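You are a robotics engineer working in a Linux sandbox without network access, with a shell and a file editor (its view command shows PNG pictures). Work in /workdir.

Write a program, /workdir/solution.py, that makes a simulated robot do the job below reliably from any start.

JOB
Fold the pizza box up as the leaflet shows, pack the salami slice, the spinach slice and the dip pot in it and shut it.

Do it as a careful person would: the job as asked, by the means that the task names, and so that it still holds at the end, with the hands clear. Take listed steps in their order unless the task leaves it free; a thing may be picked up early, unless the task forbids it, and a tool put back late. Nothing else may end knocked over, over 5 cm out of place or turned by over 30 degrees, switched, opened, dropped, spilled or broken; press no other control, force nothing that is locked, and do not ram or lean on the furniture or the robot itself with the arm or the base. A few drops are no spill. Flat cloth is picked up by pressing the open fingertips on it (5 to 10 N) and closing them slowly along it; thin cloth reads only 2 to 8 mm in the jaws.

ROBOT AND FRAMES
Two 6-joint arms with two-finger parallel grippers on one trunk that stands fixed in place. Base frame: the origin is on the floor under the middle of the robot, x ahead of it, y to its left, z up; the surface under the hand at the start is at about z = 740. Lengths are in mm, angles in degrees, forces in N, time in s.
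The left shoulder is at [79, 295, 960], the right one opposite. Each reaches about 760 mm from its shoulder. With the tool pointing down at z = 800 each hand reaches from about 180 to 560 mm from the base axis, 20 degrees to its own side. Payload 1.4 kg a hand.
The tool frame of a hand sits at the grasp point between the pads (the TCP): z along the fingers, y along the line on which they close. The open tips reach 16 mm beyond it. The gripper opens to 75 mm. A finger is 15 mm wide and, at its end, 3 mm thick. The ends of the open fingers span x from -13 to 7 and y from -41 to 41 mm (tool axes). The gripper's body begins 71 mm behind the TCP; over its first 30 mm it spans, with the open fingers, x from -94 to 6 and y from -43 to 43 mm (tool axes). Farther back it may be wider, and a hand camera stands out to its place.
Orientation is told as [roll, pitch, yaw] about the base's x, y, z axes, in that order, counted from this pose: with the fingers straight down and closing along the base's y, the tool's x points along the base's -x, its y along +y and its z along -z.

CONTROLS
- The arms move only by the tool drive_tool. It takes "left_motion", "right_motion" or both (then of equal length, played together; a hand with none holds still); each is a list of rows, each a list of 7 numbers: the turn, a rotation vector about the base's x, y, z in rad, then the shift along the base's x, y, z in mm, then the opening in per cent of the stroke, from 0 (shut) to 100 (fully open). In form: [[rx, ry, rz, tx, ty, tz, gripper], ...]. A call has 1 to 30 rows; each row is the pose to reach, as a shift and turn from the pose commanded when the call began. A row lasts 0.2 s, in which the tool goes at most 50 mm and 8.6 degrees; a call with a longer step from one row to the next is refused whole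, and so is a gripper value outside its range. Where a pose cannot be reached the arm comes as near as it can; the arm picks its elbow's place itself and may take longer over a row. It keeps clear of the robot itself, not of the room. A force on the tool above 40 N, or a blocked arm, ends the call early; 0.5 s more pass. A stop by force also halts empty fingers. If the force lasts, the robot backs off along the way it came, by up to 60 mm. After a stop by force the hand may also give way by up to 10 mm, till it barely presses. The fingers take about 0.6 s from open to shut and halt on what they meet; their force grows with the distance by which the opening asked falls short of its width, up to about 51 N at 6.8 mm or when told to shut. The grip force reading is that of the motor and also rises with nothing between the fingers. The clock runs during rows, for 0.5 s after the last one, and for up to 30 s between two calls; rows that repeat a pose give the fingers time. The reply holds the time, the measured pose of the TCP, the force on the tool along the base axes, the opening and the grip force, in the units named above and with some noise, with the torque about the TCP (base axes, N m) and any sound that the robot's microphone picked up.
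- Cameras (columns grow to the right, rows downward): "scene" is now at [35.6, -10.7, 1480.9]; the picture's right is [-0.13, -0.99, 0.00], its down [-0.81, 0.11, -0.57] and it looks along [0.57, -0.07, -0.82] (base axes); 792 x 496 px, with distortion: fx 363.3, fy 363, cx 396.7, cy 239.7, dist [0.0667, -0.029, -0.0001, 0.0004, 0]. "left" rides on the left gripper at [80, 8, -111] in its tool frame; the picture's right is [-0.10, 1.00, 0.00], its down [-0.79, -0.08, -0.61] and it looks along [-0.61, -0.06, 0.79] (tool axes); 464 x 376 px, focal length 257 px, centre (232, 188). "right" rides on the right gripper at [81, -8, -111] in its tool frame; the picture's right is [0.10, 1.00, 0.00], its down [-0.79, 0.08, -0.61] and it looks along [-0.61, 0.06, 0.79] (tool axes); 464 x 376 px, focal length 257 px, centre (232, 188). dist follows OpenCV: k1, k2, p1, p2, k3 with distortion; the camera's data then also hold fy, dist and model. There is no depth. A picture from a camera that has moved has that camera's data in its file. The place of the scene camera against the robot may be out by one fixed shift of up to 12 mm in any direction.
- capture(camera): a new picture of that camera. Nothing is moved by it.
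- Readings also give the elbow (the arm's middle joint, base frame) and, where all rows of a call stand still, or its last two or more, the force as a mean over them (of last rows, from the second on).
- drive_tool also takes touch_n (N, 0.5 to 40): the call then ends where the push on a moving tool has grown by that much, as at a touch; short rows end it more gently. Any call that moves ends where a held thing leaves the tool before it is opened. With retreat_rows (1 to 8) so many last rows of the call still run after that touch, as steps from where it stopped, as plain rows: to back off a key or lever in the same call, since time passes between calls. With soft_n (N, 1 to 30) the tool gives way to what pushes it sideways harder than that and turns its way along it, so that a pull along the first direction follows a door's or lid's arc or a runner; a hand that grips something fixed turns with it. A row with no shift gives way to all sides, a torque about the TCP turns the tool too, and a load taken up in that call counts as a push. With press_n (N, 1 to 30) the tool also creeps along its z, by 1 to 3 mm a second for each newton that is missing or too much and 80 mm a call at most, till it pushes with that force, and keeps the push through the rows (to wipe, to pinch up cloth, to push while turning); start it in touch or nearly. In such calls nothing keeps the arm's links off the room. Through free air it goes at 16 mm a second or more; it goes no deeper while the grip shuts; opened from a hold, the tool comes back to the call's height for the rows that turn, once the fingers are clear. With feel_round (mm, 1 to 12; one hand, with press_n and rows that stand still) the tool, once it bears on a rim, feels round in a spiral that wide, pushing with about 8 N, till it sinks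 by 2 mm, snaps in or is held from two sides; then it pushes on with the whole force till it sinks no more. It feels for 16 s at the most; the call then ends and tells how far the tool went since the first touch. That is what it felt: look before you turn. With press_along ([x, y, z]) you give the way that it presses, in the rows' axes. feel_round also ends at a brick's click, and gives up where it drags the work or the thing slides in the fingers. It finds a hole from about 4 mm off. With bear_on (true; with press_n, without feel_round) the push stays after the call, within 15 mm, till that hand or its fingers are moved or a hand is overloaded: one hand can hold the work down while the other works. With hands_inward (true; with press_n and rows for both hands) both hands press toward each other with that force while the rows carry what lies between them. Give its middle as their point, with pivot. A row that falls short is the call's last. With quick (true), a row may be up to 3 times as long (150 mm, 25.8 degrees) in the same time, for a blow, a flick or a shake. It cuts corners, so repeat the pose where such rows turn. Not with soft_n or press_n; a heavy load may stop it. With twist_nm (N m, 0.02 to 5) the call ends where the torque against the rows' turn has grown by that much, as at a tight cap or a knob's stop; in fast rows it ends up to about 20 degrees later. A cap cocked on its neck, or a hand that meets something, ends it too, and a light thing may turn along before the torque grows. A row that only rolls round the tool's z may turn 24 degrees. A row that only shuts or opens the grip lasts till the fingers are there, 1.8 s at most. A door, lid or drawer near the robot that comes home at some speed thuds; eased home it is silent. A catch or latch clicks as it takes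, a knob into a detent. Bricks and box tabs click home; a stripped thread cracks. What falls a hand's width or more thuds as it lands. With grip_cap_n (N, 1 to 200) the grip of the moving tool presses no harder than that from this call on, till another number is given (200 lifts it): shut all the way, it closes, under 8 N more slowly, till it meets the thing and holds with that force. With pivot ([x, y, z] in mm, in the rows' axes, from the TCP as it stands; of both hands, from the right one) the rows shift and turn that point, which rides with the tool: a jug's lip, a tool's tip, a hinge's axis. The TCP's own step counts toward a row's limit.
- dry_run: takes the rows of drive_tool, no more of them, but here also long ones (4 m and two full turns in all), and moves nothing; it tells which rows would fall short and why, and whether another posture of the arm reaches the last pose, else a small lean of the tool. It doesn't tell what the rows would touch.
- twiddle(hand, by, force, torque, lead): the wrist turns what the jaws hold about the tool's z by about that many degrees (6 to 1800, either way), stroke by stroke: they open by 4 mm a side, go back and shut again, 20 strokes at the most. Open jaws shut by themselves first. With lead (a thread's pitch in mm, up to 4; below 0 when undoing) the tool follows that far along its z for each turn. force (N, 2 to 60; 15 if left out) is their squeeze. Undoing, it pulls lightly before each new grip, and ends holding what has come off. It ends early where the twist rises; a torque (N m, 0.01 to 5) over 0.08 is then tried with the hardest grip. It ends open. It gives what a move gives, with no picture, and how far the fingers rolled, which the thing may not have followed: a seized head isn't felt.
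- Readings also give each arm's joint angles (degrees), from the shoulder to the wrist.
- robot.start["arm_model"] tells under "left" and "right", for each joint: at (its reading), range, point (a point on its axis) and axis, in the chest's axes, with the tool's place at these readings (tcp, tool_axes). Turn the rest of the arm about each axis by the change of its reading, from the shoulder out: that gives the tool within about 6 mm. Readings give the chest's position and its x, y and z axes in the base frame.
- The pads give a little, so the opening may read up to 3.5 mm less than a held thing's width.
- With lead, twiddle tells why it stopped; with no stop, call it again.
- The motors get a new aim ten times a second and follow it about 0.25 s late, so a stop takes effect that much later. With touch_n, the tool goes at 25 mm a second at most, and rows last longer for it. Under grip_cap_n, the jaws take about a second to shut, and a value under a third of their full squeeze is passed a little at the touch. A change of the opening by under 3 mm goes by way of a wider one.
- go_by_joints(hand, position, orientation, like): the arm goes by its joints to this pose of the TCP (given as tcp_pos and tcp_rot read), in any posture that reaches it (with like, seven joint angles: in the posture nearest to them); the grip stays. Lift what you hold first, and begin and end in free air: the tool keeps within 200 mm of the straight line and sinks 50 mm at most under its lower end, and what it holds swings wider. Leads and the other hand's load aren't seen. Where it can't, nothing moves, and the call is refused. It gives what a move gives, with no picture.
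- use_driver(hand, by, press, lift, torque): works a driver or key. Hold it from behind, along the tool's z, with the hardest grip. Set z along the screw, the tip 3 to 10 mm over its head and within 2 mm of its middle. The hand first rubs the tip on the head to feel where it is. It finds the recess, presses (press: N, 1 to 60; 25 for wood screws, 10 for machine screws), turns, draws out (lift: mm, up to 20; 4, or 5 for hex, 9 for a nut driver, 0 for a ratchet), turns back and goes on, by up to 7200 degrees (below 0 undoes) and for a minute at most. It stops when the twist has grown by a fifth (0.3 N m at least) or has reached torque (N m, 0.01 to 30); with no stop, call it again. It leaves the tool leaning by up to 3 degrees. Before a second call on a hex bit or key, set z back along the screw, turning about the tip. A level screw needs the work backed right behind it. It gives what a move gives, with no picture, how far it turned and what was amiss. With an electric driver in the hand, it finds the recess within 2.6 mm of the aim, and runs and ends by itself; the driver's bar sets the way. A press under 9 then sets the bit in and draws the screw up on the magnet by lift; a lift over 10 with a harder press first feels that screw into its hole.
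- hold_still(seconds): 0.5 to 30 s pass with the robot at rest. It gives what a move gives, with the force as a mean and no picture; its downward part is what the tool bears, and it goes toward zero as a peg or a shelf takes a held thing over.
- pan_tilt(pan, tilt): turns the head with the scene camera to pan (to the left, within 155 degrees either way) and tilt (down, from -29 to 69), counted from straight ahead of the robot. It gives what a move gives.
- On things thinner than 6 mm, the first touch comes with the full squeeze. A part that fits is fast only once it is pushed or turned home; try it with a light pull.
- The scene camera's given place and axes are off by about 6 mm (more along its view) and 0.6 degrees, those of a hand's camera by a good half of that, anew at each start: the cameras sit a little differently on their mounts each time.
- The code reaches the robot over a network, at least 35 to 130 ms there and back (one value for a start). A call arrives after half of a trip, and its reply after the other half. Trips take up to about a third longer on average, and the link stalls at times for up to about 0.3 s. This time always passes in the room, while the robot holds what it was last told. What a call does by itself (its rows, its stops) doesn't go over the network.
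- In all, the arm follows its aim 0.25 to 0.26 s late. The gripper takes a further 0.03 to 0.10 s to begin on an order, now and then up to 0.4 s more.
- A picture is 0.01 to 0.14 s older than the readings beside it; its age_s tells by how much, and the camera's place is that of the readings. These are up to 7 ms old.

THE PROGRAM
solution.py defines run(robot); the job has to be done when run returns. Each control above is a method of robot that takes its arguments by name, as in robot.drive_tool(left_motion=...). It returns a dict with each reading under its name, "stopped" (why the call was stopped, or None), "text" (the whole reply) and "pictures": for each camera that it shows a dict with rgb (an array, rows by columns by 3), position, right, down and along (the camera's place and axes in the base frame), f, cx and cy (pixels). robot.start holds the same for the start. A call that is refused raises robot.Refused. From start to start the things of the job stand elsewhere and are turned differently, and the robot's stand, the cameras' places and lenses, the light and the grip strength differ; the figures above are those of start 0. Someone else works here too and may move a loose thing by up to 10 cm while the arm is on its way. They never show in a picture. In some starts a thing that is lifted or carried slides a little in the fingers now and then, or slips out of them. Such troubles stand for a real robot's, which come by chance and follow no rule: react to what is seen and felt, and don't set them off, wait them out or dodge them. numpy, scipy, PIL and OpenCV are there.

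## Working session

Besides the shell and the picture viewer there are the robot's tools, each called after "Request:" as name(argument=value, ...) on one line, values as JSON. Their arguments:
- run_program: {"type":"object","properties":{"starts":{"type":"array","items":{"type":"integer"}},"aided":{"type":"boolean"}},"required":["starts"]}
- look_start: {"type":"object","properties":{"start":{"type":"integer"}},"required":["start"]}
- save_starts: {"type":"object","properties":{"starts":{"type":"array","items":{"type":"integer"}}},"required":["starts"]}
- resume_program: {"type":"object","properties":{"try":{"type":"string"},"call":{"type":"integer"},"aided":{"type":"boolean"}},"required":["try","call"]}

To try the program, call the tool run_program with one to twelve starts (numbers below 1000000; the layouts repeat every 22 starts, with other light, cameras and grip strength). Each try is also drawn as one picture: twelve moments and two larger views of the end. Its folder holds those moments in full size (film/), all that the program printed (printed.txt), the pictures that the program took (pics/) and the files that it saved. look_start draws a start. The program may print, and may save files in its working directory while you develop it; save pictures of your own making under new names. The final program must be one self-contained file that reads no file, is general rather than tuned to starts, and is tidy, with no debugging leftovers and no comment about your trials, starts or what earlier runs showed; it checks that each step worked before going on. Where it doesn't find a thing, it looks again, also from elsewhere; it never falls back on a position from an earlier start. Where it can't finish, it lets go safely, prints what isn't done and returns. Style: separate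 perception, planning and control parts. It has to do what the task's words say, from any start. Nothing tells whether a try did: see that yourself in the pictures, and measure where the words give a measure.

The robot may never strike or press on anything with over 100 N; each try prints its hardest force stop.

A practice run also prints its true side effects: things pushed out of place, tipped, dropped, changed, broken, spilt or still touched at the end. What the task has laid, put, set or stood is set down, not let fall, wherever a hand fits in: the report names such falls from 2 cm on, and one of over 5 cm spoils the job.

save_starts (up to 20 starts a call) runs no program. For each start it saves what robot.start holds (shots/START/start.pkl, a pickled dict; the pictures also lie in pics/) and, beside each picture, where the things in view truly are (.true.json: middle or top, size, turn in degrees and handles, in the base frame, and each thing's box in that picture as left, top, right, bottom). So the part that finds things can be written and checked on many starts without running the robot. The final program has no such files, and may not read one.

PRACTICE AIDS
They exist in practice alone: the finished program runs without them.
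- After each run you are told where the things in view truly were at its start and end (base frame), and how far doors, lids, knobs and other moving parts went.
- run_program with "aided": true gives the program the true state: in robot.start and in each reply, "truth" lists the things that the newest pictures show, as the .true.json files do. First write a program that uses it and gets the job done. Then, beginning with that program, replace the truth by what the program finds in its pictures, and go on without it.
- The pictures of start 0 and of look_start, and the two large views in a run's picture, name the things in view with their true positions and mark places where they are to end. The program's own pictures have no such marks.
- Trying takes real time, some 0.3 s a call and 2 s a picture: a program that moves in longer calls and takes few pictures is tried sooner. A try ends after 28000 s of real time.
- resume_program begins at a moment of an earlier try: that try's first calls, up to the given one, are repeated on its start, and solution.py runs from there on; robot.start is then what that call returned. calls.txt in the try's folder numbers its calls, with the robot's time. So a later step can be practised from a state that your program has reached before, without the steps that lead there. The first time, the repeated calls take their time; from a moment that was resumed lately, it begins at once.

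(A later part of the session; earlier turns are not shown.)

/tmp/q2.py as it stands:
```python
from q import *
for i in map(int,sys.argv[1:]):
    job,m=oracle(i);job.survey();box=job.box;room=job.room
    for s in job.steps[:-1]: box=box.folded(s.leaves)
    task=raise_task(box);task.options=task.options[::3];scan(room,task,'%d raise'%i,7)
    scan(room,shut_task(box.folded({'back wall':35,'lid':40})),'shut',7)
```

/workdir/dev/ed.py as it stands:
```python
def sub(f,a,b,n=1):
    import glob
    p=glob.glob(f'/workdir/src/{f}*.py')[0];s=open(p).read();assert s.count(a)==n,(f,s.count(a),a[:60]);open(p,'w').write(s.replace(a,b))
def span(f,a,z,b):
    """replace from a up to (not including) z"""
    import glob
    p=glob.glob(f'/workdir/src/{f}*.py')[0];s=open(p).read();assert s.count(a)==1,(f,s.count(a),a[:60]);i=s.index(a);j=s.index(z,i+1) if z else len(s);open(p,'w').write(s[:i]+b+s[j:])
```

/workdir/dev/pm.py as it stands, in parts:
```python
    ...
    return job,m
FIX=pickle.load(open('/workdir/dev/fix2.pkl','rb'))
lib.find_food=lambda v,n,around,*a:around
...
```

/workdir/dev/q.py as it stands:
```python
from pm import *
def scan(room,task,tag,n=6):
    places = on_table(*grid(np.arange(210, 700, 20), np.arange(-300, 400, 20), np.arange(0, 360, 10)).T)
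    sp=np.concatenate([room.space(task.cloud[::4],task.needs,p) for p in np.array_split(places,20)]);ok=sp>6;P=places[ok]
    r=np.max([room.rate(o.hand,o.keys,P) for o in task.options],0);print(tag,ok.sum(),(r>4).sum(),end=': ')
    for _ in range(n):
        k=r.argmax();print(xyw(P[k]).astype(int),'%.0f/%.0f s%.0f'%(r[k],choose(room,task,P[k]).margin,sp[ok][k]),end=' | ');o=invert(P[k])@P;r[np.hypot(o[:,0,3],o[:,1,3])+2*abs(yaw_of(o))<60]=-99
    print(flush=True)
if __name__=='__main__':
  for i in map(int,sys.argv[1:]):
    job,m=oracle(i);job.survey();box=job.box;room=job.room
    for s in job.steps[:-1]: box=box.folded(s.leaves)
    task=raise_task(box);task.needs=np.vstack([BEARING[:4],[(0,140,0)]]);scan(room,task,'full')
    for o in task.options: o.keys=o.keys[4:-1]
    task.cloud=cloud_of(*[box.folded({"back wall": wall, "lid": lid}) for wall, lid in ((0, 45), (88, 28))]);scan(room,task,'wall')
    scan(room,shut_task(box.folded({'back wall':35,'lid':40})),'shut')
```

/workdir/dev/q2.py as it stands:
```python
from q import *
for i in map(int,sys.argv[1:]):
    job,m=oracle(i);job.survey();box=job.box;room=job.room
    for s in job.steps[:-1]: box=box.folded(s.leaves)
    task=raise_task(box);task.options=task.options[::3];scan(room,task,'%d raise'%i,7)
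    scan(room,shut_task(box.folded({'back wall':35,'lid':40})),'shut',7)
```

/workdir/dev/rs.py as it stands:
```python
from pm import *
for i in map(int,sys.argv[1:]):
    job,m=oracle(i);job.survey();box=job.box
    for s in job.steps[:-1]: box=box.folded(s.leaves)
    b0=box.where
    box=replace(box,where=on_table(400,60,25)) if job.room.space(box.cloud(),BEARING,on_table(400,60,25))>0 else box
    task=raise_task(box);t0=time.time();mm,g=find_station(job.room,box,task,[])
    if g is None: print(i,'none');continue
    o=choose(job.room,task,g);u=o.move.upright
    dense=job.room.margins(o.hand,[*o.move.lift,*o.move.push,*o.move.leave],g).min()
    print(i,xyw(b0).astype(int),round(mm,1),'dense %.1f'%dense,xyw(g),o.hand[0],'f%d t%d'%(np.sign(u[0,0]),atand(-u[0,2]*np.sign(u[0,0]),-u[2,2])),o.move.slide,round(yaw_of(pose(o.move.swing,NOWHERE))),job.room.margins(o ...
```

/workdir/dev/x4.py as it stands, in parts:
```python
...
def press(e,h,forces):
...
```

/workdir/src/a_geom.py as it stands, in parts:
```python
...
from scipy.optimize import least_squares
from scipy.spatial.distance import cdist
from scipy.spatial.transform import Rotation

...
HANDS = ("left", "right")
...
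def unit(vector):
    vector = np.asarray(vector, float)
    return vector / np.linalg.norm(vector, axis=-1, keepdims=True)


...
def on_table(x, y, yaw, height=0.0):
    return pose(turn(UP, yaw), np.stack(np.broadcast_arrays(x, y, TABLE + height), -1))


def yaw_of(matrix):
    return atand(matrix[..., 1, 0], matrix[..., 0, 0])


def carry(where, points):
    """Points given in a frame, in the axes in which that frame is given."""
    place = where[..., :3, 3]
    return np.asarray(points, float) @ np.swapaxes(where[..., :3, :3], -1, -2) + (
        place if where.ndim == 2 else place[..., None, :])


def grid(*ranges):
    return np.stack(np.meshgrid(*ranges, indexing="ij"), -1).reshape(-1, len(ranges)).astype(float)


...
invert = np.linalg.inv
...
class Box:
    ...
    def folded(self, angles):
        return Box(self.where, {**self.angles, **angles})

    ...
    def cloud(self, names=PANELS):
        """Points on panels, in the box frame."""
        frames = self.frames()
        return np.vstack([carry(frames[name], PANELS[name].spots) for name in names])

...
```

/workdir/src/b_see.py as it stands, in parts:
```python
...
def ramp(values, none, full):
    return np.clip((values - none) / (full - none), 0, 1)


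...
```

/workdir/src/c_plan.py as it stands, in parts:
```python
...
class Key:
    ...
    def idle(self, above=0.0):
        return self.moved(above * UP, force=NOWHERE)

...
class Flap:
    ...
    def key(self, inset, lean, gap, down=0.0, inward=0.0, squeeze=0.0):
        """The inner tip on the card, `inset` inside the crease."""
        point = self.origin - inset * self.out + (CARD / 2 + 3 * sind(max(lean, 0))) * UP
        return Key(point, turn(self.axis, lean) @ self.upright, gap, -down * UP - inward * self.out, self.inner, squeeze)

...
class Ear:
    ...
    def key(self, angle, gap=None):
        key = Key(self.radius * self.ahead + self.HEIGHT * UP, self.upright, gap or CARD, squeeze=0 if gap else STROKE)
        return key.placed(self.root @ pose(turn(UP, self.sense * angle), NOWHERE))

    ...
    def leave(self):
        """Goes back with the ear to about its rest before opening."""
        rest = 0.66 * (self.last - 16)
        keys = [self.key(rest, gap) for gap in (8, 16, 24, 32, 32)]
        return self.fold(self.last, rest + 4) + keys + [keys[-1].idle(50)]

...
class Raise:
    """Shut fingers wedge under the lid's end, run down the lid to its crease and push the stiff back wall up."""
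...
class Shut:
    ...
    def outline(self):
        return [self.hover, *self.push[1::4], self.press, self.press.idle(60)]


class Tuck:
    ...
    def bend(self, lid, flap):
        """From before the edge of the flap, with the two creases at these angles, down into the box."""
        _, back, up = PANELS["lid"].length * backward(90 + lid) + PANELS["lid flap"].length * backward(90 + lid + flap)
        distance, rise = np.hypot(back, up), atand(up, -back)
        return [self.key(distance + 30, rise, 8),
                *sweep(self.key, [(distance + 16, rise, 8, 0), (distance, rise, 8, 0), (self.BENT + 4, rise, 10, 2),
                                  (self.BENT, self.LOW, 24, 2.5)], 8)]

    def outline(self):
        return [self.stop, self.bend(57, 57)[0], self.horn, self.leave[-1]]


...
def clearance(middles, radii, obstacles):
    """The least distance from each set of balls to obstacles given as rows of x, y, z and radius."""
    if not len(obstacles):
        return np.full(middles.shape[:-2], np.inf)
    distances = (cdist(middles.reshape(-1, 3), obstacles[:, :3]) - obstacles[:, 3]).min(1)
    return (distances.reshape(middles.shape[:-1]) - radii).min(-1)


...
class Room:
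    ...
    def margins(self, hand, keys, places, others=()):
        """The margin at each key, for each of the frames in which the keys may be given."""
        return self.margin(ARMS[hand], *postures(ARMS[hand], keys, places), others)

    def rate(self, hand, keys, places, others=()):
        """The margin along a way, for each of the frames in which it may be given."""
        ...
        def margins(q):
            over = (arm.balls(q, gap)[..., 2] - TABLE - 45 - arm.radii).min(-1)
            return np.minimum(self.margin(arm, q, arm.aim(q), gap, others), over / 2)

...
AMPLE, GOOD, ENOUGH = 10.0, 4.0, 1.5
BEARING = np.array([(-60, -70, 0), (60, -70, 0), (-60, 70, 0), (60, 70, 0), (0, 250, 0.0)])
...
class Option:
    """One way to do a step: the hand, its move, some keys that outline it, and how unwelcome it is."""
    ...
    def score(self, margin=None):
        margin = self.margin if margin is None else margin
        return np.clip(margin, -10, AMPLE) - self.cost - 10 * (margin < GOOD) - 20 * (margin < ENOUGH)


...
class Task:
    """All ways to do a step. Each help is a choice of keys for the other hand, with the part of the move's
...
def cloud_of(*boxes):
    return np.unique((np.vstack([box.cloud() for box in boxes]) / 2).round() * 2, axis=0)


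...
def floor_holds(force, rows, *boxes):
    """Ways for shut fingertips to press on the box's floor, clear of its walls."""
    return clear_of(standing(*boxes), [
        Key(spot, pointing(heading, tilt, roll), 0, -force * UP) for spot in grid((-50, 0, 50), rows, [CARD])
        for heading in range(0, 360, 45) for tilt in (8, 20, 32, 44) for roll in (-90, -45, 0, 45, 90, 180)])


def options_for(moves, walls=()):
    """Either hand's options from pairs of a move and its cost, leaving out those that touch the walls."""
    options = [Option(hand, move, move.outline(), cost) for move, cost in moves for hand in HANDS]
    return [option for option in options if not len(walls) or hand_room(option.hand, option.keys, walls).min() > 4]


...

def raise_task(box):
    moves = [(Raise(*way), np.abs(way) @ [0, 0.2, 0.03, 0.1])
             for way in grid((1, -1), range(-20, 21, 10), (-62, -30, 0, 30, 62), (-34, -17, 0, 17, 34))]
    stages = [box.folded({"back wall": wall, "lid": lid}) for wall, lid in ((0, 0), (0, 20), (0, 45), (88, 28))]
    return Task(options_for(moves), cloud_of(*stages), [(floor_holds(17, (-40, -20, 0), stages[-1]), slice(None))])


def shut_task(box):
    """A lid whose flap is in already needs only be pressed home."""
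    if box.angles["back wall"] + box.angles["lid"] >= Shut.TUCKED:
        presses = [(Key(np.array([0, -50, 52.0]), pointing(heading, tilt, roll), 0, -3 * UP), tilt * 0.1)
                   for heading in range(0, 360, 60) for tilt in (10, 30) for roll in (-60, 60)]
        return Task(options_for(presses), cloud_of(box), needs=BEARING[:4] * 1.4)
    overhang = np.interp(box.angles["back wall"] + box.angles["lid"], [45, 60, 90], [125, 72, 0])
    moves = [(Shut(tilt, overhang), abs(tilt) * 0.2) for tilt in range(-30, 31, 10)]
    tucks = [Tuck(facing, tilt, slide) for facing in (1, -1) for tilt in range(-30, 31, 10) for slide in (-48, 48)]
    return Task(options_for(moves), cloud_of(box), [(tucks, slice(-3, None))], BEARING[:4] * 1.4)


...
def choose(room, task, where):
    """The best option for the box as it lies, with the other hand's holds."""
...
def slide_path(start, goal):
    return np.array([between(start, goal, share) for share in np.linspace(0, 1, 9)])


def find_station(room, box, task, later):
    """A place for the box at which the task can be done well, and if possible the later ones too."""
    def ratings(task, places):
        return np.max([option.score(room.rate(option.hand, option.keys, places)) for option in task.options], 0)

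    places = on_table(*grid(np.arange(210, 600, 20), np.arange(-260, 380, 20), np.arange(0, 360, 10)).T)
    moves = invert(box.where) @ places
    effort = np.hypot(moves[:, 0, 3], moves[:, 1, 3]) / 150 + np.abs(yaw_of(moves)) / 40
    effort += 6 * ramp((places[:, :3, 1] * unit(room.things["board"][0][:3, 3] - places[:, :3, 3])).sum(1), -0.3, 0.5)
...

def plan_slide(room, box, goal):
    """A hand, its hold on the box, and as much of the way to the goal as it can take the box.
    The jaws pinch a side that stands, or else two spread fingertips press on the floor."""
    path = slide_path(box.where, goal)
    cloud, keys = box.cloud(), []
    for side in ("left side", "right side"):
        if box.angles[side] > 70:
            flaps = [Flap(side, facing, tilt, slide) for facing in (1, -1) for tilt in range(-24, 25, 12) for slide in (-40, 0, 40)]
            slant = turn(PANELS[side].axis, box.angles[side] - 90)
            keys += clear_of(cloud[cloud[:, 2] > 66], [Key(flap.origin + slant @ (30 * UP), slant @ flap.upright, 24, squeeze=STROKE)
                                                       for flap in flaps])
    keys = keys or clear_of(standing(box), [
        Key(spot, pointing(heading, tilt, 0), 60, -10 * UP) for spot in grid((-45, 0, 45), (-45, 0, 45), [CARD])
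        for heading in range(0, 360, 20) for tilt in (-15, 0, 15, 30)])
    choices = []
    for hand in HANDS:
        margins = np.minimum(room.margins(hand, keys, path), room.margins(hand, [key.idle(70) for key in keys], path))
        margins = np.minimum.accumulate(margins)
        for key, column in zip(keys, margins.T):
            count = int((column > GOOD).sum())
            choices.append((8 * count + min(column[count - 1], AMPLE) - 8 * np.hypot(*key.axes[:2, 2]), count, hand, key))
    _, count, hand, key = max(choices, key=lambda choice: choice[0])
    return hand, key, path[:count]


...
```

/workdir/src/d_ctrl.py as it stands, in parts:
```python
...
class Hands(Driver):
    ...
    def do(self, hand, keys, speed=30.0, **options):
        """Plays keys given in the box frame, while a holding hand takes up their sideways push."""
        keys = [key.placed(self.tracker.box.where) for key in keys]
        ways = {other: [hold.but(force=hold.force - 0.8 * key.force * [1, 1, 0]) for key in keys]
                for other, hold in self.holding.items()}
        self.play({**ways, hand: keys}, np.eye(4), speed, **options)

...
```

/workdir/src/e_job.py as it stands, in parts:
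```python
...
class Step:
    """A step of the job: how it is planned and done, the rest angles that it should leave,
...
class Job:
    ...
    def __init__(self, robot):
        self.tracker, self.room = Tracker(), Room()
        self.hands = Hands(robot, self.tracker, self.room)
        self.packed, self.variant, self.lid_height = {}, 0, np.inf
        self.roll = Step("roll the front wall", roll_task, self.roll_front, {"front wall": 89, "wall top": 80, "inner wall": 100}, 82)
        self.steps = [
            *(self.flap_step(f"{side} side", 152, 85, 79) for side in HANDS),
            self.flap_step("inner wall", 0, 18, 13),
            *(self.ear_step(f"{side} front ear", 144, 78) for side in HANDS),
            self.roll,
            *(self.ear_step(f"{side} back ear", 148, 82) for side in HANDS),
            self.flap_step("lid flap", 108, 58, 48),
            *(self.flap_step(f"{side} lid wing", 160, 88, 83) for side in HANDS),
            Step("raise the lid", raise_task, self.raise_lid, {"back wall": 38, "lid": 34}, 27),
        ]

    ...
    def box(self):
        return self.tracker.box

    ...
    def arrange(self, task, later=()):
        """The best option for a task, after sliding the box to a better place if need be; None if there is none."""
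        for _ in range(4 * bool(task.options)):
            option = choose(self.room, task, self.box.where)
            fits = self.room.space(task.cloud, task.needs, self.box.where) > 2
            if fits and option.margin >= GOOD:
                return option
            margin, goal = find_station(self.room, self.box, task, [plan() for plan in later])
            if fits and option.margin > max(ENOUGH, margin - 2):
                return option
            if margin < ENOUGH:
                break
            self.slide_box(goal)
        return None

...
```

```bash
cd /workdir/dev; cat > /tmp/e6.py <<'EOF'
import sys;sys.path.insert(0,'/workdir/dev')
from ed import *
span('c','def find_station(','def plan_slide(','''class Ways:
    """The places of a grid to which the box can be slid, and the shortest free ways there."""

    GRID = on_table(*grid(range(210, 600, 20), range(-260, 380, 20), range(0, 360, 10)).T)

    def __init__(self, room, box):
        self.room, self.cloud = room, box.cloud()
        places = np.concatenate([[box.where], self.GRID])
        space = np.concatenate([room.space(self.cloud[::3], BEARING[:4] / 2, part) for part in np.array_split(places, 20)])
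        self.places = places[space >= min(space[0] - 1, 3)]
        tree = KDTree(np.column_stack([self.places[:, :2, 3], 115 * self.places[:, :2, 0]]))
        self.before = dijkstra(tree.sparse_distance_matrix(tree, 36), indices=0, return_predecessors=True)[1]

    def first_leg(self, index):
        """The farthest place on the way to a place that one straight slide reaches, or None."""
        while index > 0:
            space = self.room.space(self.cloud, BEARING[:4] / 2, slide_path(self.places[0], self.places[index]))
            if space.min() > min(space[0], 0) - 4:
                return self.places[index]
            index = self.before[index]
        return None


def find_station(room, box, task, later):
    """The margin of a place for the box at which the task can be done well, and if possible the later ones too,
    and where to slide the box next on the way there. Far places count only if no near one will do."""
    def ratings(task, places):
        return np.max([option.score(room.rate(option.hand, option.keys, places)) for option in task.options], 0)

    def try_out(batch):
        scores = merits[batch] + ratings(task, places[batch])
        best = np.argsort(-scores)[:150]
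        batch, scores, tried = batch[best], scores[best], []
        for other, weight in zip(later, (0.12, 0.05)):
            scores += weight * (ratings(other, places[batch]) - 30 * (room.space(other.cloud[::4], other.needs, places[batch]) < 8))
        while len(tried) < 12 and scores.max(initial=-np.inf) > -100 and not (tried and tried[-1][0] > GOOD + 3):
            index = batch[scores.argmax()]
            leg = ways.first_leg(index)
            if leg is not None:
                tried.append((choose(room, task, places[index]).margin, leg))
            offsets = invert(places[index]) @ places[batch]
            scores[scores.argmax()] = -np.inf
            scores -= 3 * (np.hypot(offsets[:, 0, 3], offsets[:, 1, 3]) + 2 * np.abs(yaw_of(offsets)) < 50)
        return tried

    ways = Ways(room, box)
    places, moves = ways.places, invert(box.where) @ ways.places
    effort = np.hypot(moves[:, 0, 3], moves[:, 1, 3]) / 150 + np.abs(yaw_of(moves)) / 40
    effort += 6 * ramp((places[:, :3, 1] * unit(room.things["board"][0][:3, 3] - places[:, :3, 3])).sum(1), -0.3, 0.5)
    effort += 8 * ramp(clearance(carry(places, task.cloud[::12]), 0, task.shuns), 30, 10)
    space = np.where(ways.before >= 0, room.space(task.cloud[::4], task.needs, places), -np.inf)
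    merits, order = np.minimum(space, 30) / 6 - effort, np.argsort(effort)
    free, found = order[space[order] > np.clip(np.sort(space)[-60:][0], 4, 12)], [(-np.inf, None)]
    for batch in (free[:700], free[700::1 + len(free) // 1000]):
        if len(batch) and max(margin for margin, _ in found) < ENOUGH + 1:
            found += try_out(batch)
    return max(found, key=lambda pair: pair[0])


''')
sub('a','''from scipy.spatial.distance import cdist
''','''from scipy.sparse.csgraph import dijkstra
from scipy.spatial import KDTree
from scipy.spatial.distance import cdist
''')
span('c','def raise_task(','def shut_task(','''def raise_task(room, box):
    def check(option, place):
        return room.margins(option.hand, option.move.lift + option.move.push + option.move.leave, place).min()

    moves = [(Raise(facing, tilt, -facing * slide, -facing * swing), np.abs([tilt, slide, swing]) @ [0.2, 0.03, 0.1])
             for facing, tilt, slide, swing in grid((1, -1), (-10, 0, 10, 20), (-40, 0, 30, 60), (-17, 0, 17, 32))]
    stages = [box.folded({"back wall": wall, "lid": lid}) for wall, lid in ((0, 0), (0, 20), (0, 45), (88, 28))]
    return Task(options_for(moves), cloud_of(*stages), [(floor_holds(17, (-40, -20, 0), stages[-1]), slice(None))], check=check)


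''')
sub('e','''Step("raise the lid", raise_task, self.raise_lid,''','''Step("raise the lid", lambda box: raise_task(self.room, box), self.raise_lid,''')
sub('e','for _ in range(4 * bool(task.options)):','for _ in range(8 * bool(task.options)):')
sub('c','''        return Task(options_for(presses), cloud_of(box), needs=BEARING[:4] * 1.4)''','''        options = [Option(hand, key, [key, key.idle(70)], cost) for key, cost in presses for hand in HANDS]
        return Task(options, cloud_of(box), needs=BEARING[:4] * 1.4)''')
EOF
python3 /tmp/e6.py; pkill -f rs.py; sed -i 's/raise_task(box)/raise_task(job.room,box)/' rs.py q2.py; (./py pm.py 4 12 17 20 13 1 2 3 6 7 9 > /tmp/pm1.txt 2>&1 &); (./py pm.py 8 5 18 11 19 0 10 14 15 16 21 > /tmp/pm2.txt 2>&1 &) ; sleep 400; cat /tmp/pm1.txt /tmp/pm2.txt
```

```text
4 |ls: l9 l10 |rs: l17 l18 |iw: l6 |lfe: r12 |rfe: l13 |fw: ST9[250,160,40] SLl9p r8 |lbe: ST8[410,140,70] SLl9p r4 |rbe: l17 |lf: ST10[210,320,30] SLl9p l11 l10 |llw: ST7[310,240,160] SLl3p ST7[330,220,120] SLl9p ST7[310,240,160] SLl9p ST7[290,220,180] SLl9p r10 r12 |rlw: ST10[330,240,140] SLl9p ST10[270,260,70] SLl9p ST10[210,320,30] SLl9p l4 l7 |l: ST10[330,220,160] SLl3p ST10[350,220,150] SLl6p ST10[310,240,160] SLl9p ST10[310,200,180] SLl9p r7 |dip: ST14[390,140,110] SLl9p l10 |spi: r4 |sal: ST5[370,120,30] SLl9p r5 |l: ST8[350,80,20] SLl9p l8 ROUTE-8(-8,11)looks/park |l: r18 ROUTE-8(-7,11)<genexpr>/looks "The box is folded, packed and shut." calls 397 rows 4915 t 338
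8 |ls: l17 l17 |rs: l18 l18 |iw: ST14[370,160,40] SLl9p l13 |lfe: r16 |rfe: l15 |fw: r7 |lbe: ST11[430,60,30] SLl9p l8 |rbe: l10 |lf: l9 l7 |llw: l12 l11 |rlw: l17 l17 |l: l4 |dip: r9 |spi: ST7[370,80,160] SLl9p l7 |sal: l9 |l: r8 ROUTE-7(-7,11)looks/park |l: l11 ROUTE-7(-7,11)<genexpr>/looks "The box is folded, packed and shut." calls 283 rows 3415 t 95
5 |ls: ST16[370,240,50] SLl9 l16 l16 |rs: l18 l18 |iw: l18 |lfe: r9 |rfe: l10 |fw: ST9[310,220,30] SLl9p r11 |lbe: ST10[430,140,40] SLl9p l7 |rbe: l10 |lf: ST13[530,200,70] SLl9p ST13[590,220,70] SLl9p l12 l9 |llw: l16 l16 |rlw: l10 l11 |l: ST7[390,320,170] SLl9p r7 |dip: l9 |spi: ST9[410,160,40] SLl9p r9 |sal: ST13[390,160,10] SLl9p r16 |l: l6 ROUTE-4(10,6)shut_lid/go ROUTE-9(-9,11)<genexpr>/looks |l: l16 ROUTE-6(-6,8)<genexpr>/looks "The box is folded, packed and shut." calls 320 rows 3969 t 204
```

```bash
cd /workdir/dev; ./mk stop=right max=200
```

```text
(no output)
```

Request:
run_program(starts=[32,44,50], aided=true)

```text
start 32: the program ran to its end; ended at 283 s after 111 calls; force stops 0; side effects: none; picture: runs/090_start32/film.png
truly, at the start (base frame, mm): pizza box middle [363.0, 156.0, 741.0], turned 55.0 degrees; salami slice middle [501.0, -143.0, 760.0], turned -49.0 degrees; pizza box inside top [362.0, 157.0, 743.0], turned 55.0 degrees; spinach slice middle [572.0, -88.0, 760.0], turned -55.0 degrees; dip pot middle [638.0, -30.0, 762.0], turned -42.0 degrees; pizza box left side middle [296.0, 61.0, 741.0], turned to 0.0 degrees (shut 90.0, open 0.0); pizza box left front ear middle [396.0, -9.0, 741.0], turned to -0.0 degrees (shut 90.0, open 0.0); pizza box left back ear middle [197.0, 131.0, 741.0], turned to 0.0 degrees (shut 90.0, open 0.0); pizza box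 back wall middle [264.0, 226.0, 741.0], turned to -0.0 degrees (shut 90.0, open 0.0); pizza box front wall middle [462.0, 86.0, 741.0], turned to -0.0 degrees (shut 90.0, open 0.0); pizza box right side middle [430.0, 251.0, 741.0], turned to 0.0 degrees (shut 90.0, open 0.0); pizza box wall top middle [485.0, 70.0, 741.0], turned to -0.0 degrees (shut 90.0, open 0.0); pizza box right back ear middle [331.0, 321.0, 741.0], turned to 0.0 degrees (shut 90.0, open 0.0); pizza box inner wall middle [507.0, 54.0, 741.0], turned to 0.0 degrees (shut 90.0, open 0.0); pizza box left lid wing middle [105.0, 209.0, 741.0], turned to 0.0 degrees (shut 90.0, open 0.0); pizza box lid middle [169.0, 293.0, 741.0], turned to 0.0 degrees (shut 90.0, open 0.0)
truly, at the end (base frame, mm): pizza box middle [359.0, 148.0, 741.0], turned 54.0 degrees; salami slice middle [501.0, -143.0, 760.0], turned -49.0 degrees; pizza box inside top [358.0, 149.0, 743.0], turned 54.0 degrees; spinach slice middle [572.0, -88.0, 760.0], turned -55.0 degrees; dip pot middle [638.0, -30.0, 762.0], turned -42.0 degrees; pizza box left side middle [305.0, 72.0, 766.0], turned to 84.5 degrees (shut 90.0, open 0.0); pizza box left front ear middle [404.0, 1.0, 766.0], turned to 0.3 degrees (shut 90.0, open 0.0); pizza box left back ear middle [207.0, 142.0, 766.0], turned to 0.3 degrees (shut 90.0, open 0.0); pizza box front wall middle [458.0, 78.0, 742.0], turned to 0.0 degrees (shut 90.0, open 0.0); pizza box wall top middle [481.0, 61.0, 742.0], turned to -0.0 degrees (shut 90.0, open 0.0); pizza box inner wall middle [503.0, 45.0, 742.0], turned to -0.0 degrees (shut 90.0, open 0.0); pizza box back wall middle [261.0, 219.0, 742.0], turned to 0.0 degrees (shut 90.0, open 0.0); dark wooden board middle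 [569.0, -90.0, 745.0], turned -52.0 degrees; pizza box right back ear middle [329.0, 313.0, 742.0], turned to 0.3 degrees (shut 90.0, open 0.0); pizza box left lid wing middle [102.0, 202.0, 742.0], turned to 0.0 degrees (shut 90.0, open 0.0); pizza box right lid wing middle [226.0, 375.0, 742.0], turned to 0.0 degrees (shut 90.0, open 0.0)
truly, parts that move: pizza box left side turns from 90 (shut) to 0 (open) degrees: 0 at the start, 0 to 142.2 on the way, 84.5 at the end; pizza box left front ear turns from 90 (shut) to 0 (open) degrees: -0 at the start, -12.9 to 0.3 on the way, 0.3 at the end; pizza box left back ear turns from 90 (shut) to 0 (open) degrees: 0 at the start, -13.2 to 0.3 on the way, 0.3 at the end; pizza box back wall turns from 90 (shut) to 0 (open) degrees: -0 at the start, -0 to 0.1 on the way, 0 at the end; pizza box front wall turns from 90 (shut) to 0 (open) degrees: -0 at the start, -0 to 0.3 on the way, 0 at the end; pizza box right side turns from 90 (shut) to 0 (open) degrees: 0 at the start, 0 to 0.1 on the way, 0.1 at the end; pizza box wall top turns from 90 (shut) to 0 (open) degrees: -0 at the start, -0 to -0 on the way, -0 at the end; pizza box right back ear turns from 90 (shut) to 0 (open) degrees: 0 at the start, 0 to 0.4 on the way, 0.3 at the end

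start 44: the program ran to its end; ended at 246 s after 93 calls; force stops 0; side effects: none; picture: runs/090_start44/film.png
truly, at the start (base frame, mm): pizza box middle [328.0, 199.0, 741.0], turned 45.0 degrees; salami slice middle [583.0, -88.0, 760.0], turned -50.0 degrees; pizza box inside top [327.0, 200.0, 743.0], turned 45.0 degrees; spinach slice middle [655.0, -33.0, 760.0], turned -56.0 degrees; dip pot middle [722.0, 24.0, 762.0], turned -43.0 degrees; pizza box back wall middle [243.0, 285.0, 741.0], turned to -0.0 degrees (shut 90.0, open 0.0); pizza box right side middle [411.0, 281.0, 741.0], turned to 0.0 degrees (shut 90.0, open 0.0); pizza box left front ear middle [333.0, 31.0, 741.0], turned to -0.0 degrees (shut 90.0, open 0.0); pizza box left side middle [246.0, 117.0, 741.0], turned to 0.0 degrees (shut 90.0, open 0.0); pizza box right back ear middle [325.0, 367.0, 741.0], turned to 0.0 degrees (shut 90.0, open 0.0); pizza box front wall middle [414.0, 113.0, 741.0], turned to -0.0 degrees (shut 90.0, open 0.0); pizza box wall top middle [434.0, 94.0, 741.0], turned to -0.0 degrees (shut 90.0, open 0.0); pizza box right front ear middle [497.0, 194.0, 741.0], turned to -0.0 degrees (shut 90.0, open 0.0); pizza box inner wall middle [453.0, 74.0, 741.0], turned to 0.0 degrees (shut 90.0, open 0.0); pizza box leaflet middle [551.0, 371.0, 873.0], turned -45.0 degrees; pizza box lid middle [161.0, 367.0, 741.0], turned to 0.0 degrees (shut 90.0, open 0.0)
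truly, at the end (base frame, mm): pizza box middle [327.0, 195.0, 742.0], turned 44.0 degrees; salami slice middle [583.0, -88.0, 760.0], turned -50.0 degrees; pizza box inside top [326.0, 196.0, 743.0], turned 44.0 degrees; spinach slice middle [655.0, -33.0, 760.0], turned -56.0 degrees; dip pot middle [722.0, 24.0, 762.0], turned -43.0 degrees; pizza box back wall middle [242.0, 282.0, 742.0], turned to -0.0 degrees (shut 90.0, open 0.0); pizza box right side middle [410.0, 276.0, 742.0], turned to 0.1 degrees (shut 90.0, open 0.0); pizza box left side middle [260.0, 130.0, 766.0], turned to 84.2 degrees (shut 90.0, open 0.0); pizza box right back ear middle [325.0, 363.0, 742.0], turned to 0.3 degrees (shut 90.0, open 0.0); pizza box left back ear middle [175.0, 216.0, 766.0], turned to 0.5 degrees (shut 90.0, open 0.0); pizza box front wall middle [412.0, 108.0, 742.0], turned to 0.0 degrees (shut 90.0, open 0.0); pizza box lid middle [161.0, 365.0, 741.0], turned to 0.0 degrees (shut 90.0, open 0.0); pizza box right front ear middle [495.0, 189.0, 742.0], turned to 0.1 degrees (shut 90.0, open 0.0); pizza box left front ear middle [345.0, 42.0, 766.0], turned to 0.4 degrees (shut 90.0, open 0.0); pizza box wall top middle [431.0, 88.0, 742.0], turned to -0.0 degrees (shut 90.0, open 0.0); pizza box right lid wing middle [235.0, 442.0, 742.0], turned to 0.0 degrees (shut 90.0, open 0.0)
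truly, parts that move: pizza box back wall turns from 90 (shut) to 0 (open) degrees: -0 at the start, -0 to -0 on the way, -0 at the end; pizza box right side turns from 90 (shut) to 0 (open) degrees: 0 at the start, 0 to 0.1 on the way, 0.1 at the end; pizza box left front ear turns from 90 (shut) to 0 (open) degrees: -0 at the start, -11.4 to 0.4 on the way, 0.4 at the end; pizza box left side turns from 90 (shut) to 0 (open) degrees: 0 at the start, 0 to 141.5 on the way, 84.2 at the end; pizza box right back ear turns from 90 (shut) to 0 (open) degrees: 0 at the start, 0 to 0.3 on the way, 0.3 at the end; pizza box front wall turns from 90 (shut) to 0 (open) degrees: -0 at the start, -0 to 0.2 on the way, 0 at the end; pizza box wall top turns from 90 (shut) to 0 (open) degrees: -0 at the start, -0 to -0 on the way, -0 at the end; pizza box right front ear turns from 90 (shut) to 0 (open) degrees: -0 at the start, -0 to 0.1 on the way, 0.1 at the end

start 50: the program ran to its end; ended at 278 s after 107 calls; force stops 0; side effects: none; picture: runs/090_start50/film.png
truly, at the start (base frame, mm): pizza box middle [380.0, 190.0, 741.0], turned 80.0 degrees; salami slice middle [590.0, -153.0, 760.0], turned -20.0 degrees; pizza box inside top [378.0, 190.0, 743.0], turned 80.0 degrees; spinach slice middle [626.0, -70.0, 760.0], turned -26.0 degrees; dip pot middle [657.0, 13.0, 762.0], turned -13.0 degrees; pizza box back wall middle [260.0, 212.0, 741.0], turned to -0.0 degrees (shut 90.0, open 0.0); pizza box right side middle [401.0, 304.0, 741.0], turned to 0.0 degrees (shut 90.0, open 0.0); pizza box right back ear middle [282.0, 326.0, 741.0], turned to 0.0 degrees (shut 90.0, open 0.0); pizza box left side middle [358.0, 76.0, 741.0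], turned to 0.0 degrees (shut 90.0, open 0.0); pizza box left back ear middle [240.0, 98.0, 741.0], turned to 0.0 degrees (shut 90.0, open 0.0); pizza box front wall middle [499.0, 168.0, 741.0], turned to -0.0 degrees (shut 90.0, open 0.0); pizza box lid middle [146.0, 233.0, 741.0], turned to 0.0 degrees (shut 90.0, open 0.0); pizza box wall top middle [526.0, 163.0, 741.0], turned to -0.0 degrees (shut 90.0, open 0.0); pizza box right front ear middle [521.0, 282.0, 741.0], turned to -0.0 degrees (shut 90.0, open 0.0); pizza box left front ear middle [479.0, 54.0, 741.0], turned to -0.0 degrees (shut 90.0, open 0.0); pizza box right lid wing middle [162.0, 338.0, 741.0], turned to 0.0 degrees (shut 90.0, open 0.0)
truly, at the end (base frame, mm): pizza box middle [381.0, 182.0, 741.0], turned 79.0 degrees; salami slice middle [590.0, -153.0, 760.0], turned -20.0 degrees; pizza box inside top [379.0, 182.0, 743.0], turned 79.0 degrees; spinach slice middle [626.0, -70.0, 760.0], turned -26.0 degrees; dip pot middle [657.0, 13.0, 762.0], turned -13.0 degrees; pizza box left side middle [363.0, 90.0, 766.0], turned to 84.9 degrees (shut 90.0, open 0.0); pizza box left back ear middle [244.0, 112.0, 766.0], turned to 0.1 degrees (shut 90.0, open 0.0); pizza box left front ear middle [483.0, 66.0, 766.0], turned to 0.2 degrees (shut 90.0, open 0.0); pizza box back wall middle [261.0, 204.0, 742.0], turned to 0.0 degrees (shut 90.0, open 0.0); pizza box left lid wing middle [124.0, 123.0, 742.0], turned to 0.0 degrees (shut 90.0, open 0.0); pizza box front wall middle [500.0, 159.0, 742.0], turned to 0.0 degrees (shut 90.0, open 0.0); pizza box wall top middle [527.0, 153.0, 742.0], turned to -0.0 degrees (shut 90.0, open 0.0); pizza box inner wall middle [554.0, 148.0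, 742.0], turned to -0.0 degrees (shut 90.0, open 0.0); pizza box right back ear middle [284.0, 318.0, 742.0], turned to 0.1 degrees (shut 90.0, open 0.0); dark wooden board middle [625.0, -73.0, 745.0], turned -23.0 degrees; pizza box right side middle [402.0, 296.0, 742.0], turned to 0.0 degrees (shut 90.0, open 0.0)
truly, parts that move: pizza box back wall turns from 90 (shut) to 0 (open) degrees: -0 at the start, -0 to 0.1 on the way, 0 at the end; pizza box right side turns from 90 (shut) to 0 (open) degrees: 0 at the start, 0 to 0 on the way, 0 at the end; pizza box right back ear turns from 90 (shut) to 0 (open) degrees: 0 at the start, 0 to 0.1 on the way, 0.1 at the end; pizza box left side turns from 90 (shut) to 0 (open) degrees: 0 at the start, 0 to 143 on the way, 84.9 at the end; pizza box left back ear turns from 90 (shut) to 0 (open) degrees: 0 at the start, -14.8 to 0.1 on the way, 0.1 at the end; pizza box front wall turns from 90 (shut) to 0 (open) degrees: -0 at the start, -0 to 0.2 on the way, 0 at the end; pizza box lid turns from 90 (shut) to 0 (open) degrees: 0 at the start, -0.1 to 0 on the way, -0 at the end; pizza box wall top turns from 90 (shut) to 0 (open) degrees: -0 at the start, -0 to -0 on the way, -0 at the end
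```

```bash
cd /workdir/dev; for s in 32 44 50; do echo $s; grep -h "^M \|Trace\|Error\|PRINT\|TROUBLE" ../runs/090_start$s/log.txt | sed 's/[lr][0-9]*\/[0-9]*~[0-9]* //g' | awk '{printf "%s; ", $0} END {print ""}' | cut -c1-900; done; cat /tmp/pm1.txt /tmp/pm2.txt | sed 's/ROUTE[^ ]*looks[^ ]* //g; s/|ls.*|rlw[^|]*//' | cut -c1-420
```

```text
32
M 42 err 0,0,0.4 ls 14(15); M 62 err -0,1,0.7 ls 26(27); M 80 err 0,2,-0.2 ls 36(36); M 94 err -0,2,0.7 ls 75(76); M 111 err 0,2,0.6 ls 84(84); 
44
M 42 err 1,-3,0.0 ls 16(16); M 58 err 1,-1,-0.0 ls 28(29); M 69 err 1,-2,-0.2 ls 48(49); M 81 err 1,-2,-0.2 ls 77(78); M 93 err 1,-2,-0.1 ls 83(84); 
50
M 42 err 1,3,0.8 ls 15(14); M 59 err 1,3,0.6 ls 23(24); M 77 err 1,3,0.6 ls 33(33); M 91 err 1,3,0.8 ls 76(77); M 107 err 1,4,0.8 ls 84(85); 
4 |l: ST10[330,220,160] SLl3p ST10[350,220,150] SLl6p ST10[310,240,160] SLl9p ST10[310,200,180] SLl9p r7 |dip: ST14[390,140,110] SLl9p l10 |spi: r4 |sal: ST5[370,120,30] SLl9p r5 |l: ST8[350,80,20] SLl9p l8 |l: r18 "The box is folded, packed and shut." calls 397 rows 4915 t 338
12 |l: ST11[430,200,120] SLl9p ST11[430,200,160] SLl9p r5 |dip: ST12[410,120,30] SLl9p r12 |spi: ST6[390,100,160] SLl9p l6 |sal: NONE RELAY3 ST10[390,120,140] SLl9p l9 |sal: ST10[410,60,140] SLl9p r10 |l: ST7[470,60,40] SLl9p l7 UNREACHr-2.9shut_lid/approach/go/travel ROUTE-5(12,14)shut_lid/go UNREACHr-2.9attempt/shut_lid/do/play UNREACHr-0.2measure/<genexpr>/looks/travel |l: l10 "The box is folded, packed and shut."
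17 |l: l7 |dip: r12 |spi: ST7[370,80,160] SLl9p l7 |sal: l12 |l: r8 UNREACHr-8.9attempt/shut_lid/let_go/play UNREACHr-4.9<genexpr>/looks/park/travel |l: l18 "The box is folded, packed and shut." calls 281 rows 3371 t 179
20 |l: l6 |dip: r16 |spi: ST8[450,80,30] SLr9p r8 |sal: ST9[410,140,-30] SLl9p l9 |l: ST12[430,120,20] SLl9p l12 ROUTE-5(11,13)shut_lid/go |l: l11 "The box is folded, packed and shut." calls 324 rows 4011 t 226
8 |l: l4 |dip: r9 |spi: ST7[370,80,160] SLl9p l7 |sal: l9 |l: r8 |l: l11 "The box is folded, packed and shut." calls 283 rows 3415 t 95
5 |l: ST7[390,320,170] SLl9p r7 |dip: l9 |spi: ST9[410,160,40] SLl9p r9 |sal: ST13[390,160,10] SLl9p r16 |l: l6 ROUTE-4(10,6)shut_lid/go |l: l16 "The box is folded, packed and shut." calls 320 rows 3969 t 204
18 |l: ST14[490,60,110] SLr9p ST14[370,180,160] SLl9p r4 |dip: ST13[390,100,30] SLl9p r13 |spi: r8 |sal: r14 |l: l6 ROUTE-4(11,11)shut_lid/go |l: r20 "The box is folded, packed and shut." calls 341 rows 4159 t 297
11 |l: l5 |dip: r9 |spi: ST7[370,60,150] SLl9p l7 |sal: NONE RELAY6 ST12[390,160,40] SLl9p ST12[430,200,40] SLl9p l12 |sal: ST10[390,20,30] SLl9p r10 |l: l7 ROUTE-5(11,11)shut_lid/go |l: r18 "The box is folded, packed and shut." calls 305 rows 3592 t 178
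19 |l: ST11[430,0,20] SLl9p l7 |dip: r10 |spi: r8 |sal: r10 |l: l11 ROUTE-3(11,13)shut_lid/go |l: r19 "The box is folded, packed and shut." calls 293 rows 3530 t 186
```

```bash
cd /workdir/dev; python3 - <<'EOF'
import sys;sys.path.insert(0,'/workdir/dev')
from ed import *
sub('c',"return [self.stop, self.bend(57, 57)[0], self.horn, self.leave[-1]]","return [self.stop, self.come[0], self.bend(57, 57)[0], self.horn, self.leave[-1]]")
sub('c',"self.press, self.press.idle(60)]","self.press, self.press.idle(70)]")
EOF
./mk; cat /tmp/pm1.txt /tmp/pm2.txt | sed 's/ROUTE[^ ]*looks[^ ]* //g; s/|ls.*|rlw[^|]*//' | cut -c1-420 | grep -v "^\(4\|12\|17\|20\|8\|5\|18\|11\|19\) "
```

```text
(no output)
```

Request:
run_program(starts=[45,49,51,52,54,68,66,72,79,53,48,56], aided=true)

```text
start 45: the program ran to its end; ended at 931 s after 346 calls; force stops 0; side effects: none; picture: runs/091_start45/film.png
truly, at the start (base frame, mm): pizza box middle [401.0, 229.0, 741.0], turned 56.0 degrees; salami slice middle [579.0, -32.0, 760.0], turned -115.0 degrees; pizza box inside top [399.0, 230.0, 743.0], turned 56.0 degrees; spinach slice middle [659.0, -73.0, 760.0], turned -121.0 degrees; dip pot middle [739.0, -110.0, 762.0], turned -108.0 degrees; pizza box left side middle [335.0, 133.0, 741.0], turned to 0.0 degrees (shut 90.0, open 0.0); pizza box left back ear middle [235.0, 202.0, 741.0], turned to 0.0 degrees (shut 90.0, open 0.0); pizza box back wall middle [301.0, 298.0, 741.0], turned to -0.0 degrees (shut 90.0, open 0.0); pizza box left front ear middle [436.0, 64.0, 741.0], turned to -0.0 degrees (shut 90.0, open 0.0); pizza box front wall middle [501.0, 161.0, 741.0], turned to -0.0 degrees (shut 90.0, open 0.0); pizza box left lid wing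 middle [142.0, 278.0, 741.0], turned to 0.0 degrees (shut 90.0, open 0.0); pizza box wall top middle [524.0, 145.0, 741.0], turned to -0.0 degrees (shut 90.0, open 0.0); pizza box lid middle [205.0, 363.0, 741.0], turned to 0.0 degrees (shut 90.0, open 0.0); pizza box right side middle [466.0, 325.0, 741.0], turned to 0.0 degrees (shut 90.0, open 0.0); pizza box inner wall middle [546.0, 129.0, 741.0], turned to 0.0 degrees (shut 90.0, open 0.0); pizza box right back ear middle [367.0, 393.0, 741.0], turned to 0.0 degrees (shut 90.0, open 0.0)
truly, at the end (base frame, mm): pizza box middle [385.0, 234.0, 742.0], turned 53.0 degrees; salami slice middle [579.0, -32.0, 760.0], turned -115.0 degrees; pizza box inside top [383.0, 236.0, 743.0], turned 53.0 degrees; spinach slice middle [659.0, -73.0, 760.0], turned -121.0 degrees; dip pot middle [739.0, -110.0, 762.0], turned -108.0 degrees; pizza box left back ear middle [231.0, 230.0, 766.0], turned to -2.0 degrees (shut 90.0, open 0.0); pizza box right back ear middle [345.0, 383.0, 766.0], turned to -2.9 degrees (shut 90.0, open 0.0); pizza box back wall middle [287.0, 307.0, 741.0], turned to -0.0 degrees (shut 90.0, open 0.0); pizza box left side middle [329.0, 159.0, 766.0], turned to 83.7 degrees (shut 90.0, open 0.0); pizza box right side middle [441.0, 310.0, 766.0], turned to 83.9 degrees (shut 90.0, open 0.0); pizza box lid middle [194.0, 376.0, 741.0], turned to 0.0 degrees (shut 90.0, open 0.0); pizza box left front ear middle [423.0, 125.0, 769.0], turned to 85.1 degrees (shut 90.0, open 0.0); pizza box left lid wing middle [128.0, 293.0, 742.0], turned to 0.0 degrees (shut 90.0, open 0.0); pizza box right lid wing middle [255.0, 463.0, 742.0], turned to 0.0 degrees (shut 90.0, open 0.0); pizza box right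 front ear middle [521.0, 226.0, 768.0], turned to 42.2 degrees (shut 90.0, open 0.0); pizza box leaflet middle [589.0, 426.0, 873.0], turned -47.0 degrees
truly, parts that move: pizza box left side turns from 90 (shut) to 0 (open) degrees: 0 at the start, 0 to 143.4 on the way, 83.7 at the end; pizza box left back ear turns from 90 (shut) to 0 (open) degrees: 0 at the start, -16.4 to 0.1 on the way, -2 at the end; pizza box back wall turns from 90 (shut) to 0 (open) degrees: -0 at the start, -0 to 0.2 on the way, -0 at the end; pizza box left front ear turns from 90 (shut) to 0 (open) degrees: -0 at the start, -16 to 143.8 on the way, 85.1 at the end; pizza box front wall turns from 90 (shut) to 0 (open) degrees: -0 at the start, -1.6 to 0.5 on the way, 0.2 at the end; pizza box left lid wing turns from 90 (shut) to 0 (open) degrees: 0 at the start, 0 to 0.1 on the way, 0 at the end; pizza box wall top turns from 90 (shut) to 0 (open) degrees: -0 at the start, -3.6 to 4.7 on the way, -0.7 at the end; pizza box lid turns from 90 (shut) to 0 (open) degrees: 0 at the start, -0.2 to 0 on the way, 0 at the end
Not done: fold the right front ear, and what comes after it (it did not hold).

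start 49: the program did not end by itself; ended at 1184 s after 495 calls; force stops 0; side effects: none; picture: runs/091_start49/film.png
truly, at the start (base frame, mm): pizza box middle [345.0, 177.0, 741.0], turned 41.0 degrees; salami slice middle [637.0, -143.0, 760.0], turned 32.0 degrees; pizza box inside top [344.0, 178.0, 743.0], turned 41.0 degrees; spinach slice middle [593.0, -65.0, 760.0], turned 26.0 degrees; dip pot middle [545.0, 9.0, 762.0], turned 39.0 degrees; pizza box back wall middle [265.0, 268.0, 741.0], turned to -0.0 degrees (shut 90.0, open 0.0); pizza box right side middle [433.0, 254.0, 741.0], turned to 0.0 degrees (shut 90.0, open 0.0); pizza box right back ear middle [353.0, 344.0, 741.0], turned to 0.0 degrees (shut 90.0, open 0.0); pizza box left side middle [258.0, 100.0, 741.0], turned to 0.0 degrees (shut 90.0, open 0.0); pizza box left back ear middle [179.0, 191.0, 741.0], turned to 0.0 degrees (shut 90.0, open 0.0); pizza box front wall middle [426.0, 86.0, 741.0], turned to -0.0 degrees (shut 90.0, open 0.0); pizza box lid middle [188.0, 355.0, 741.0], turned to 0.0 degrees (shut 90.0, open 0.0); pizza box wall top middle [444.0, 65.0, 741.0], turned to -0.0 degrees (shut 90.0, open 0.0); pizza box right front ear middle [513.0, 162.0, 741.0], turned to -0.0 degrees (shut 90.0, open 0.0); pizza box left front ear middle [339.0, 9.0, 741.0], turned to -0.0 degrees (shut 90.0, open 0.0); pizza box right lid wing middle [266.0, 428.0, 741.0], turned to 0.0 degrees (shut 90.0, open 0.0)
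truly, at the end (base frame, mm): pizza box middle [374.0, 219.0, 741.0], turned 45.0 degrees; salami slice middle [637.0, -143.0, 760.0], turned 32.0 degrees; pizza box inside top [373.0, 220.0, 743.0], turned 45.0 degrees; spinach slice middle [593.0, -65.0, 760.0], turned 26.0 degrees; dip pot middle [545.0, 9.0, 762.0], turned 39.0 degrees; pizza box left front ear middle [397.0, 106.0, 769.0], turned to 85.3 degrees (shut 90.0, open 0.0); pizza box front wall middle [461.0, 134.0, 742.0], turned to 0.2 degrees (shut 90.0, open 0.0); pizza box inner wall middle [499.0, 96.0, 750.0], turned to 19.4 degrees (shut 90.0, open 0.0); pizza box wall top middle [481.0, 114.0, 742.0], turned to -0.3 degrees (shut 90.0, open 0.0); pizza box right front ear middle [488.0, 198.0, 769.0], turned to 84.8 degrees (shut 90.0, open 0.0); pizza box left side middle [308.0, 152.0, 766.0], turned to 83.7 degrees (shut 90.0, open 0.0); pizza box right side middle [440.0, 286.0, 766.0], turned to 84.0 degrees (shut 90.0, open 0.0); dark wooden board middle [594.0, -68.0, 745.0], turned 29.0 degrees; pizza box left back ear middle [222.0, 236.0, 766.0], turned to -1.5 degrees (shut 90.0, open 0.0); pizza box back wall middle [288.0, 304.0, 742.0], turned to 0.0 degrees (shut 90.0, open 0.0); pizza box right back ear middle [354.0, 371.0, 766.0], turned to 0.1 degrees (shut 90.0, open 0.0)
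truly, parts that move: pizza box back wall turns from 90 (shut) to 0 (open) degrees: -0 at the start, -0 to 0.2 on the way, 0 at the end; pizza box right side turns from 90 (shut) to 0 (open) degrees: 0 at the start, 0 to 141.7 on the way, 84 at the end; pizza box right back ear turns from 90 (shut) to 0 (open) degrees: 0 at the start, -12.1 to 0.3 on the way, 0.1 at the end; pizza box left side turns from 90 (shut) to 0 (open) degrees: 0 at the start, 0 to 143.4 on the way, 83.7 at the end; pizza box left back ear turns from 90 (shut) to 0 (open) degrees: 0 at the start, -16.1 to 0.2 on the way, -1.5 at the end; pizza box front wall turns from 90 (shut) to 0 (open) degrees: -0 at the start, -2.3 to 0.5 on the way, 0.2 at the end; pizza box lid turns from 90 (shut) to 0 (open) degrees: 0 at the start, -0.1 to 0.1 on the way, -0.1 at the end; pizza box wall top turns from 90 (shut) to 0 (open) degrees: -0 at the start, -4.3 to 5.5 on the way, -0.3 at the end

start 51: the program ran to its end; ended at 2933 s after 1134 calls; force stops 0; side effects: none; picture: runs/091_start51/film.png
truly, at the start (base frame, mm): pizza box middle [326.0, 204.0, 741.0], turned 47.0 degrees; salami slice middle [503.0, -44.0, 760.0], turned -115.0 degrees; pizza box inside top [325.0, 205.0, 743.0], turned 47.0 degrees; spinach slice middle [582.0, -86.0, 760.0], turned -121.0 degrees; dip pot middle [662.0, -124.0, 762.0], turned -108.0 degrees; pizza box left side middle [247.0, 118.0, 741.0], turned to 0.0 degrees (shut 90.0, open 0.0); pizza box left front ear middle [337.0, 35.0, 741.0], turned to -0.0 degrees (shut 90.0, open 0.0); pizza box front wall middle [415.0, 121.0, 741.0], turned to -0.0 degrees (shut 90.0, open 0.0); pizza box wall top middle [436.0,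 102.0, 741.0], turned to -0.0 degrees (shut 90.0, open 0.0); pizza box inner wall middle [456.0, 84.0, 741.0], turned to 0.0 degrees (shut 90.0, open 0.0); pizza box left back ear middle [159.0, 200.0, 741.0], turned to 0.0 degrees (shut 90.0, open 0.0); pizza box back wall middle [237.0, 286.0, 741.0], turned to -0.0 degrees (shut 90.0, open 0.0); pizza box right side middle [405.0, 289.0, 741.0], turned to 0.0 degrees (shut 90.0, open 0.0); pizza box right front ear middle [495.0, 206.0, 741.0], turned to -0.0 degrees (shut 90.0, open 0.0); pizza box right back ear middle [316.0, 371.0, 741.0], turned to 0.0 degrees (shut 90.0, open 0.0); dark wooden board middle [580.0, -85.0, 745.0], turned -118.0 degrees
truly, at the end (base frame, mm): pizza box middle [434.0, 157.0, 741.0], turned 19.0 degrees; pizza box back wall middle [402.0, 250.0, 766.0], turned to 87.5 degrees (shut 90.0, open 0.0); pizza box lid middle [432.0, 164.0, 791.0], turned to 92.4 degrees (shut 90.0, open 0.0); pizza box left lid wing middle [351.0, 132.0, 771.0], turned to 90.2 degrees (shut 90.0, open 0.0); pizza box left side middle [347.0, 127.0, 766.0], turned to 89.2 degrees (shut 90.0, open 0.0); pizza box leaflet middle [547.0, 456.0, 873.0], turned -49.0 degrees; pizza box right lid wing middle [501.0, 184.0, 778.0], turned to 140.7 degrees (shut 90.0, open 0.0); pizza box right side middle [521.0, 187.0, 766.0], turned to 89.2 degrees (shut 90.0, open 0.0); pizza box wall top middle [464.0, 69.0, 791.0], turned to 76.1 degrees (shut 90.0, open 0.0); pizza box lid flap middle [462.0, 76.0, 770.0], turned to 87.3 degrees (shut 90.0, open 0.0); pizza box inner wall middle [463.0, 72.0, 768.0], turned to 102.8 degrees (shut 90.0, open 0.0); pizza box front wall middle [465.0, 66.0, 766.0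], turned to 89.6 degrees (shut 90.0, open 0.0)
truly, parts that move: pizza box left side turns from 90 (shut) to 0 (open) degrees: 0 at the start, 0 to 141.3 on the way, 89.2 at the end; pizza box left front ear turns from 90 (shut) to 0 (open) degrees: -0 at the start, -11 to 143.5 on the way, 89.6 at the end; pizza box front wall turns from 90 (shut) to 0 (open) degrees: -0 at the start, -1.8 to 90.6 on the way, 89.6 at the end; pizza box wall top turns from 90 (shut) to 0 (open) degrees: -0 at the start, -3.7 to 79.9 on the way, 76.1 at the end; pizza box inner wall turns from 90 (shut) to 0 (open) degrees: 0 at the start, 0 to 122.5 on the way, 102.8 at the end; pizza box left back ear turns from 90 (shut) to 0 (open) degrees: 0 at the start, -11.3 to 149.5 on the way, 89.5 at the end; pizza box back wall turns from 90 (shut) to 0 (open) degrees: -0 at the start, -0.3 to 90.6 on the way, 87.5 at the end; pizza box right side turns from 90 (shut) to 0 (open) degrees: 0 at the start, 0 to 142.5 on the way, 89.2 at the end
The box is folded, packed and shut.

start 52: the program ran to its end; ended at 3227 s after 1380 calls; force stops 1, the hardest at 40 N; side effects: none; picture: runs/091_start52/film.png
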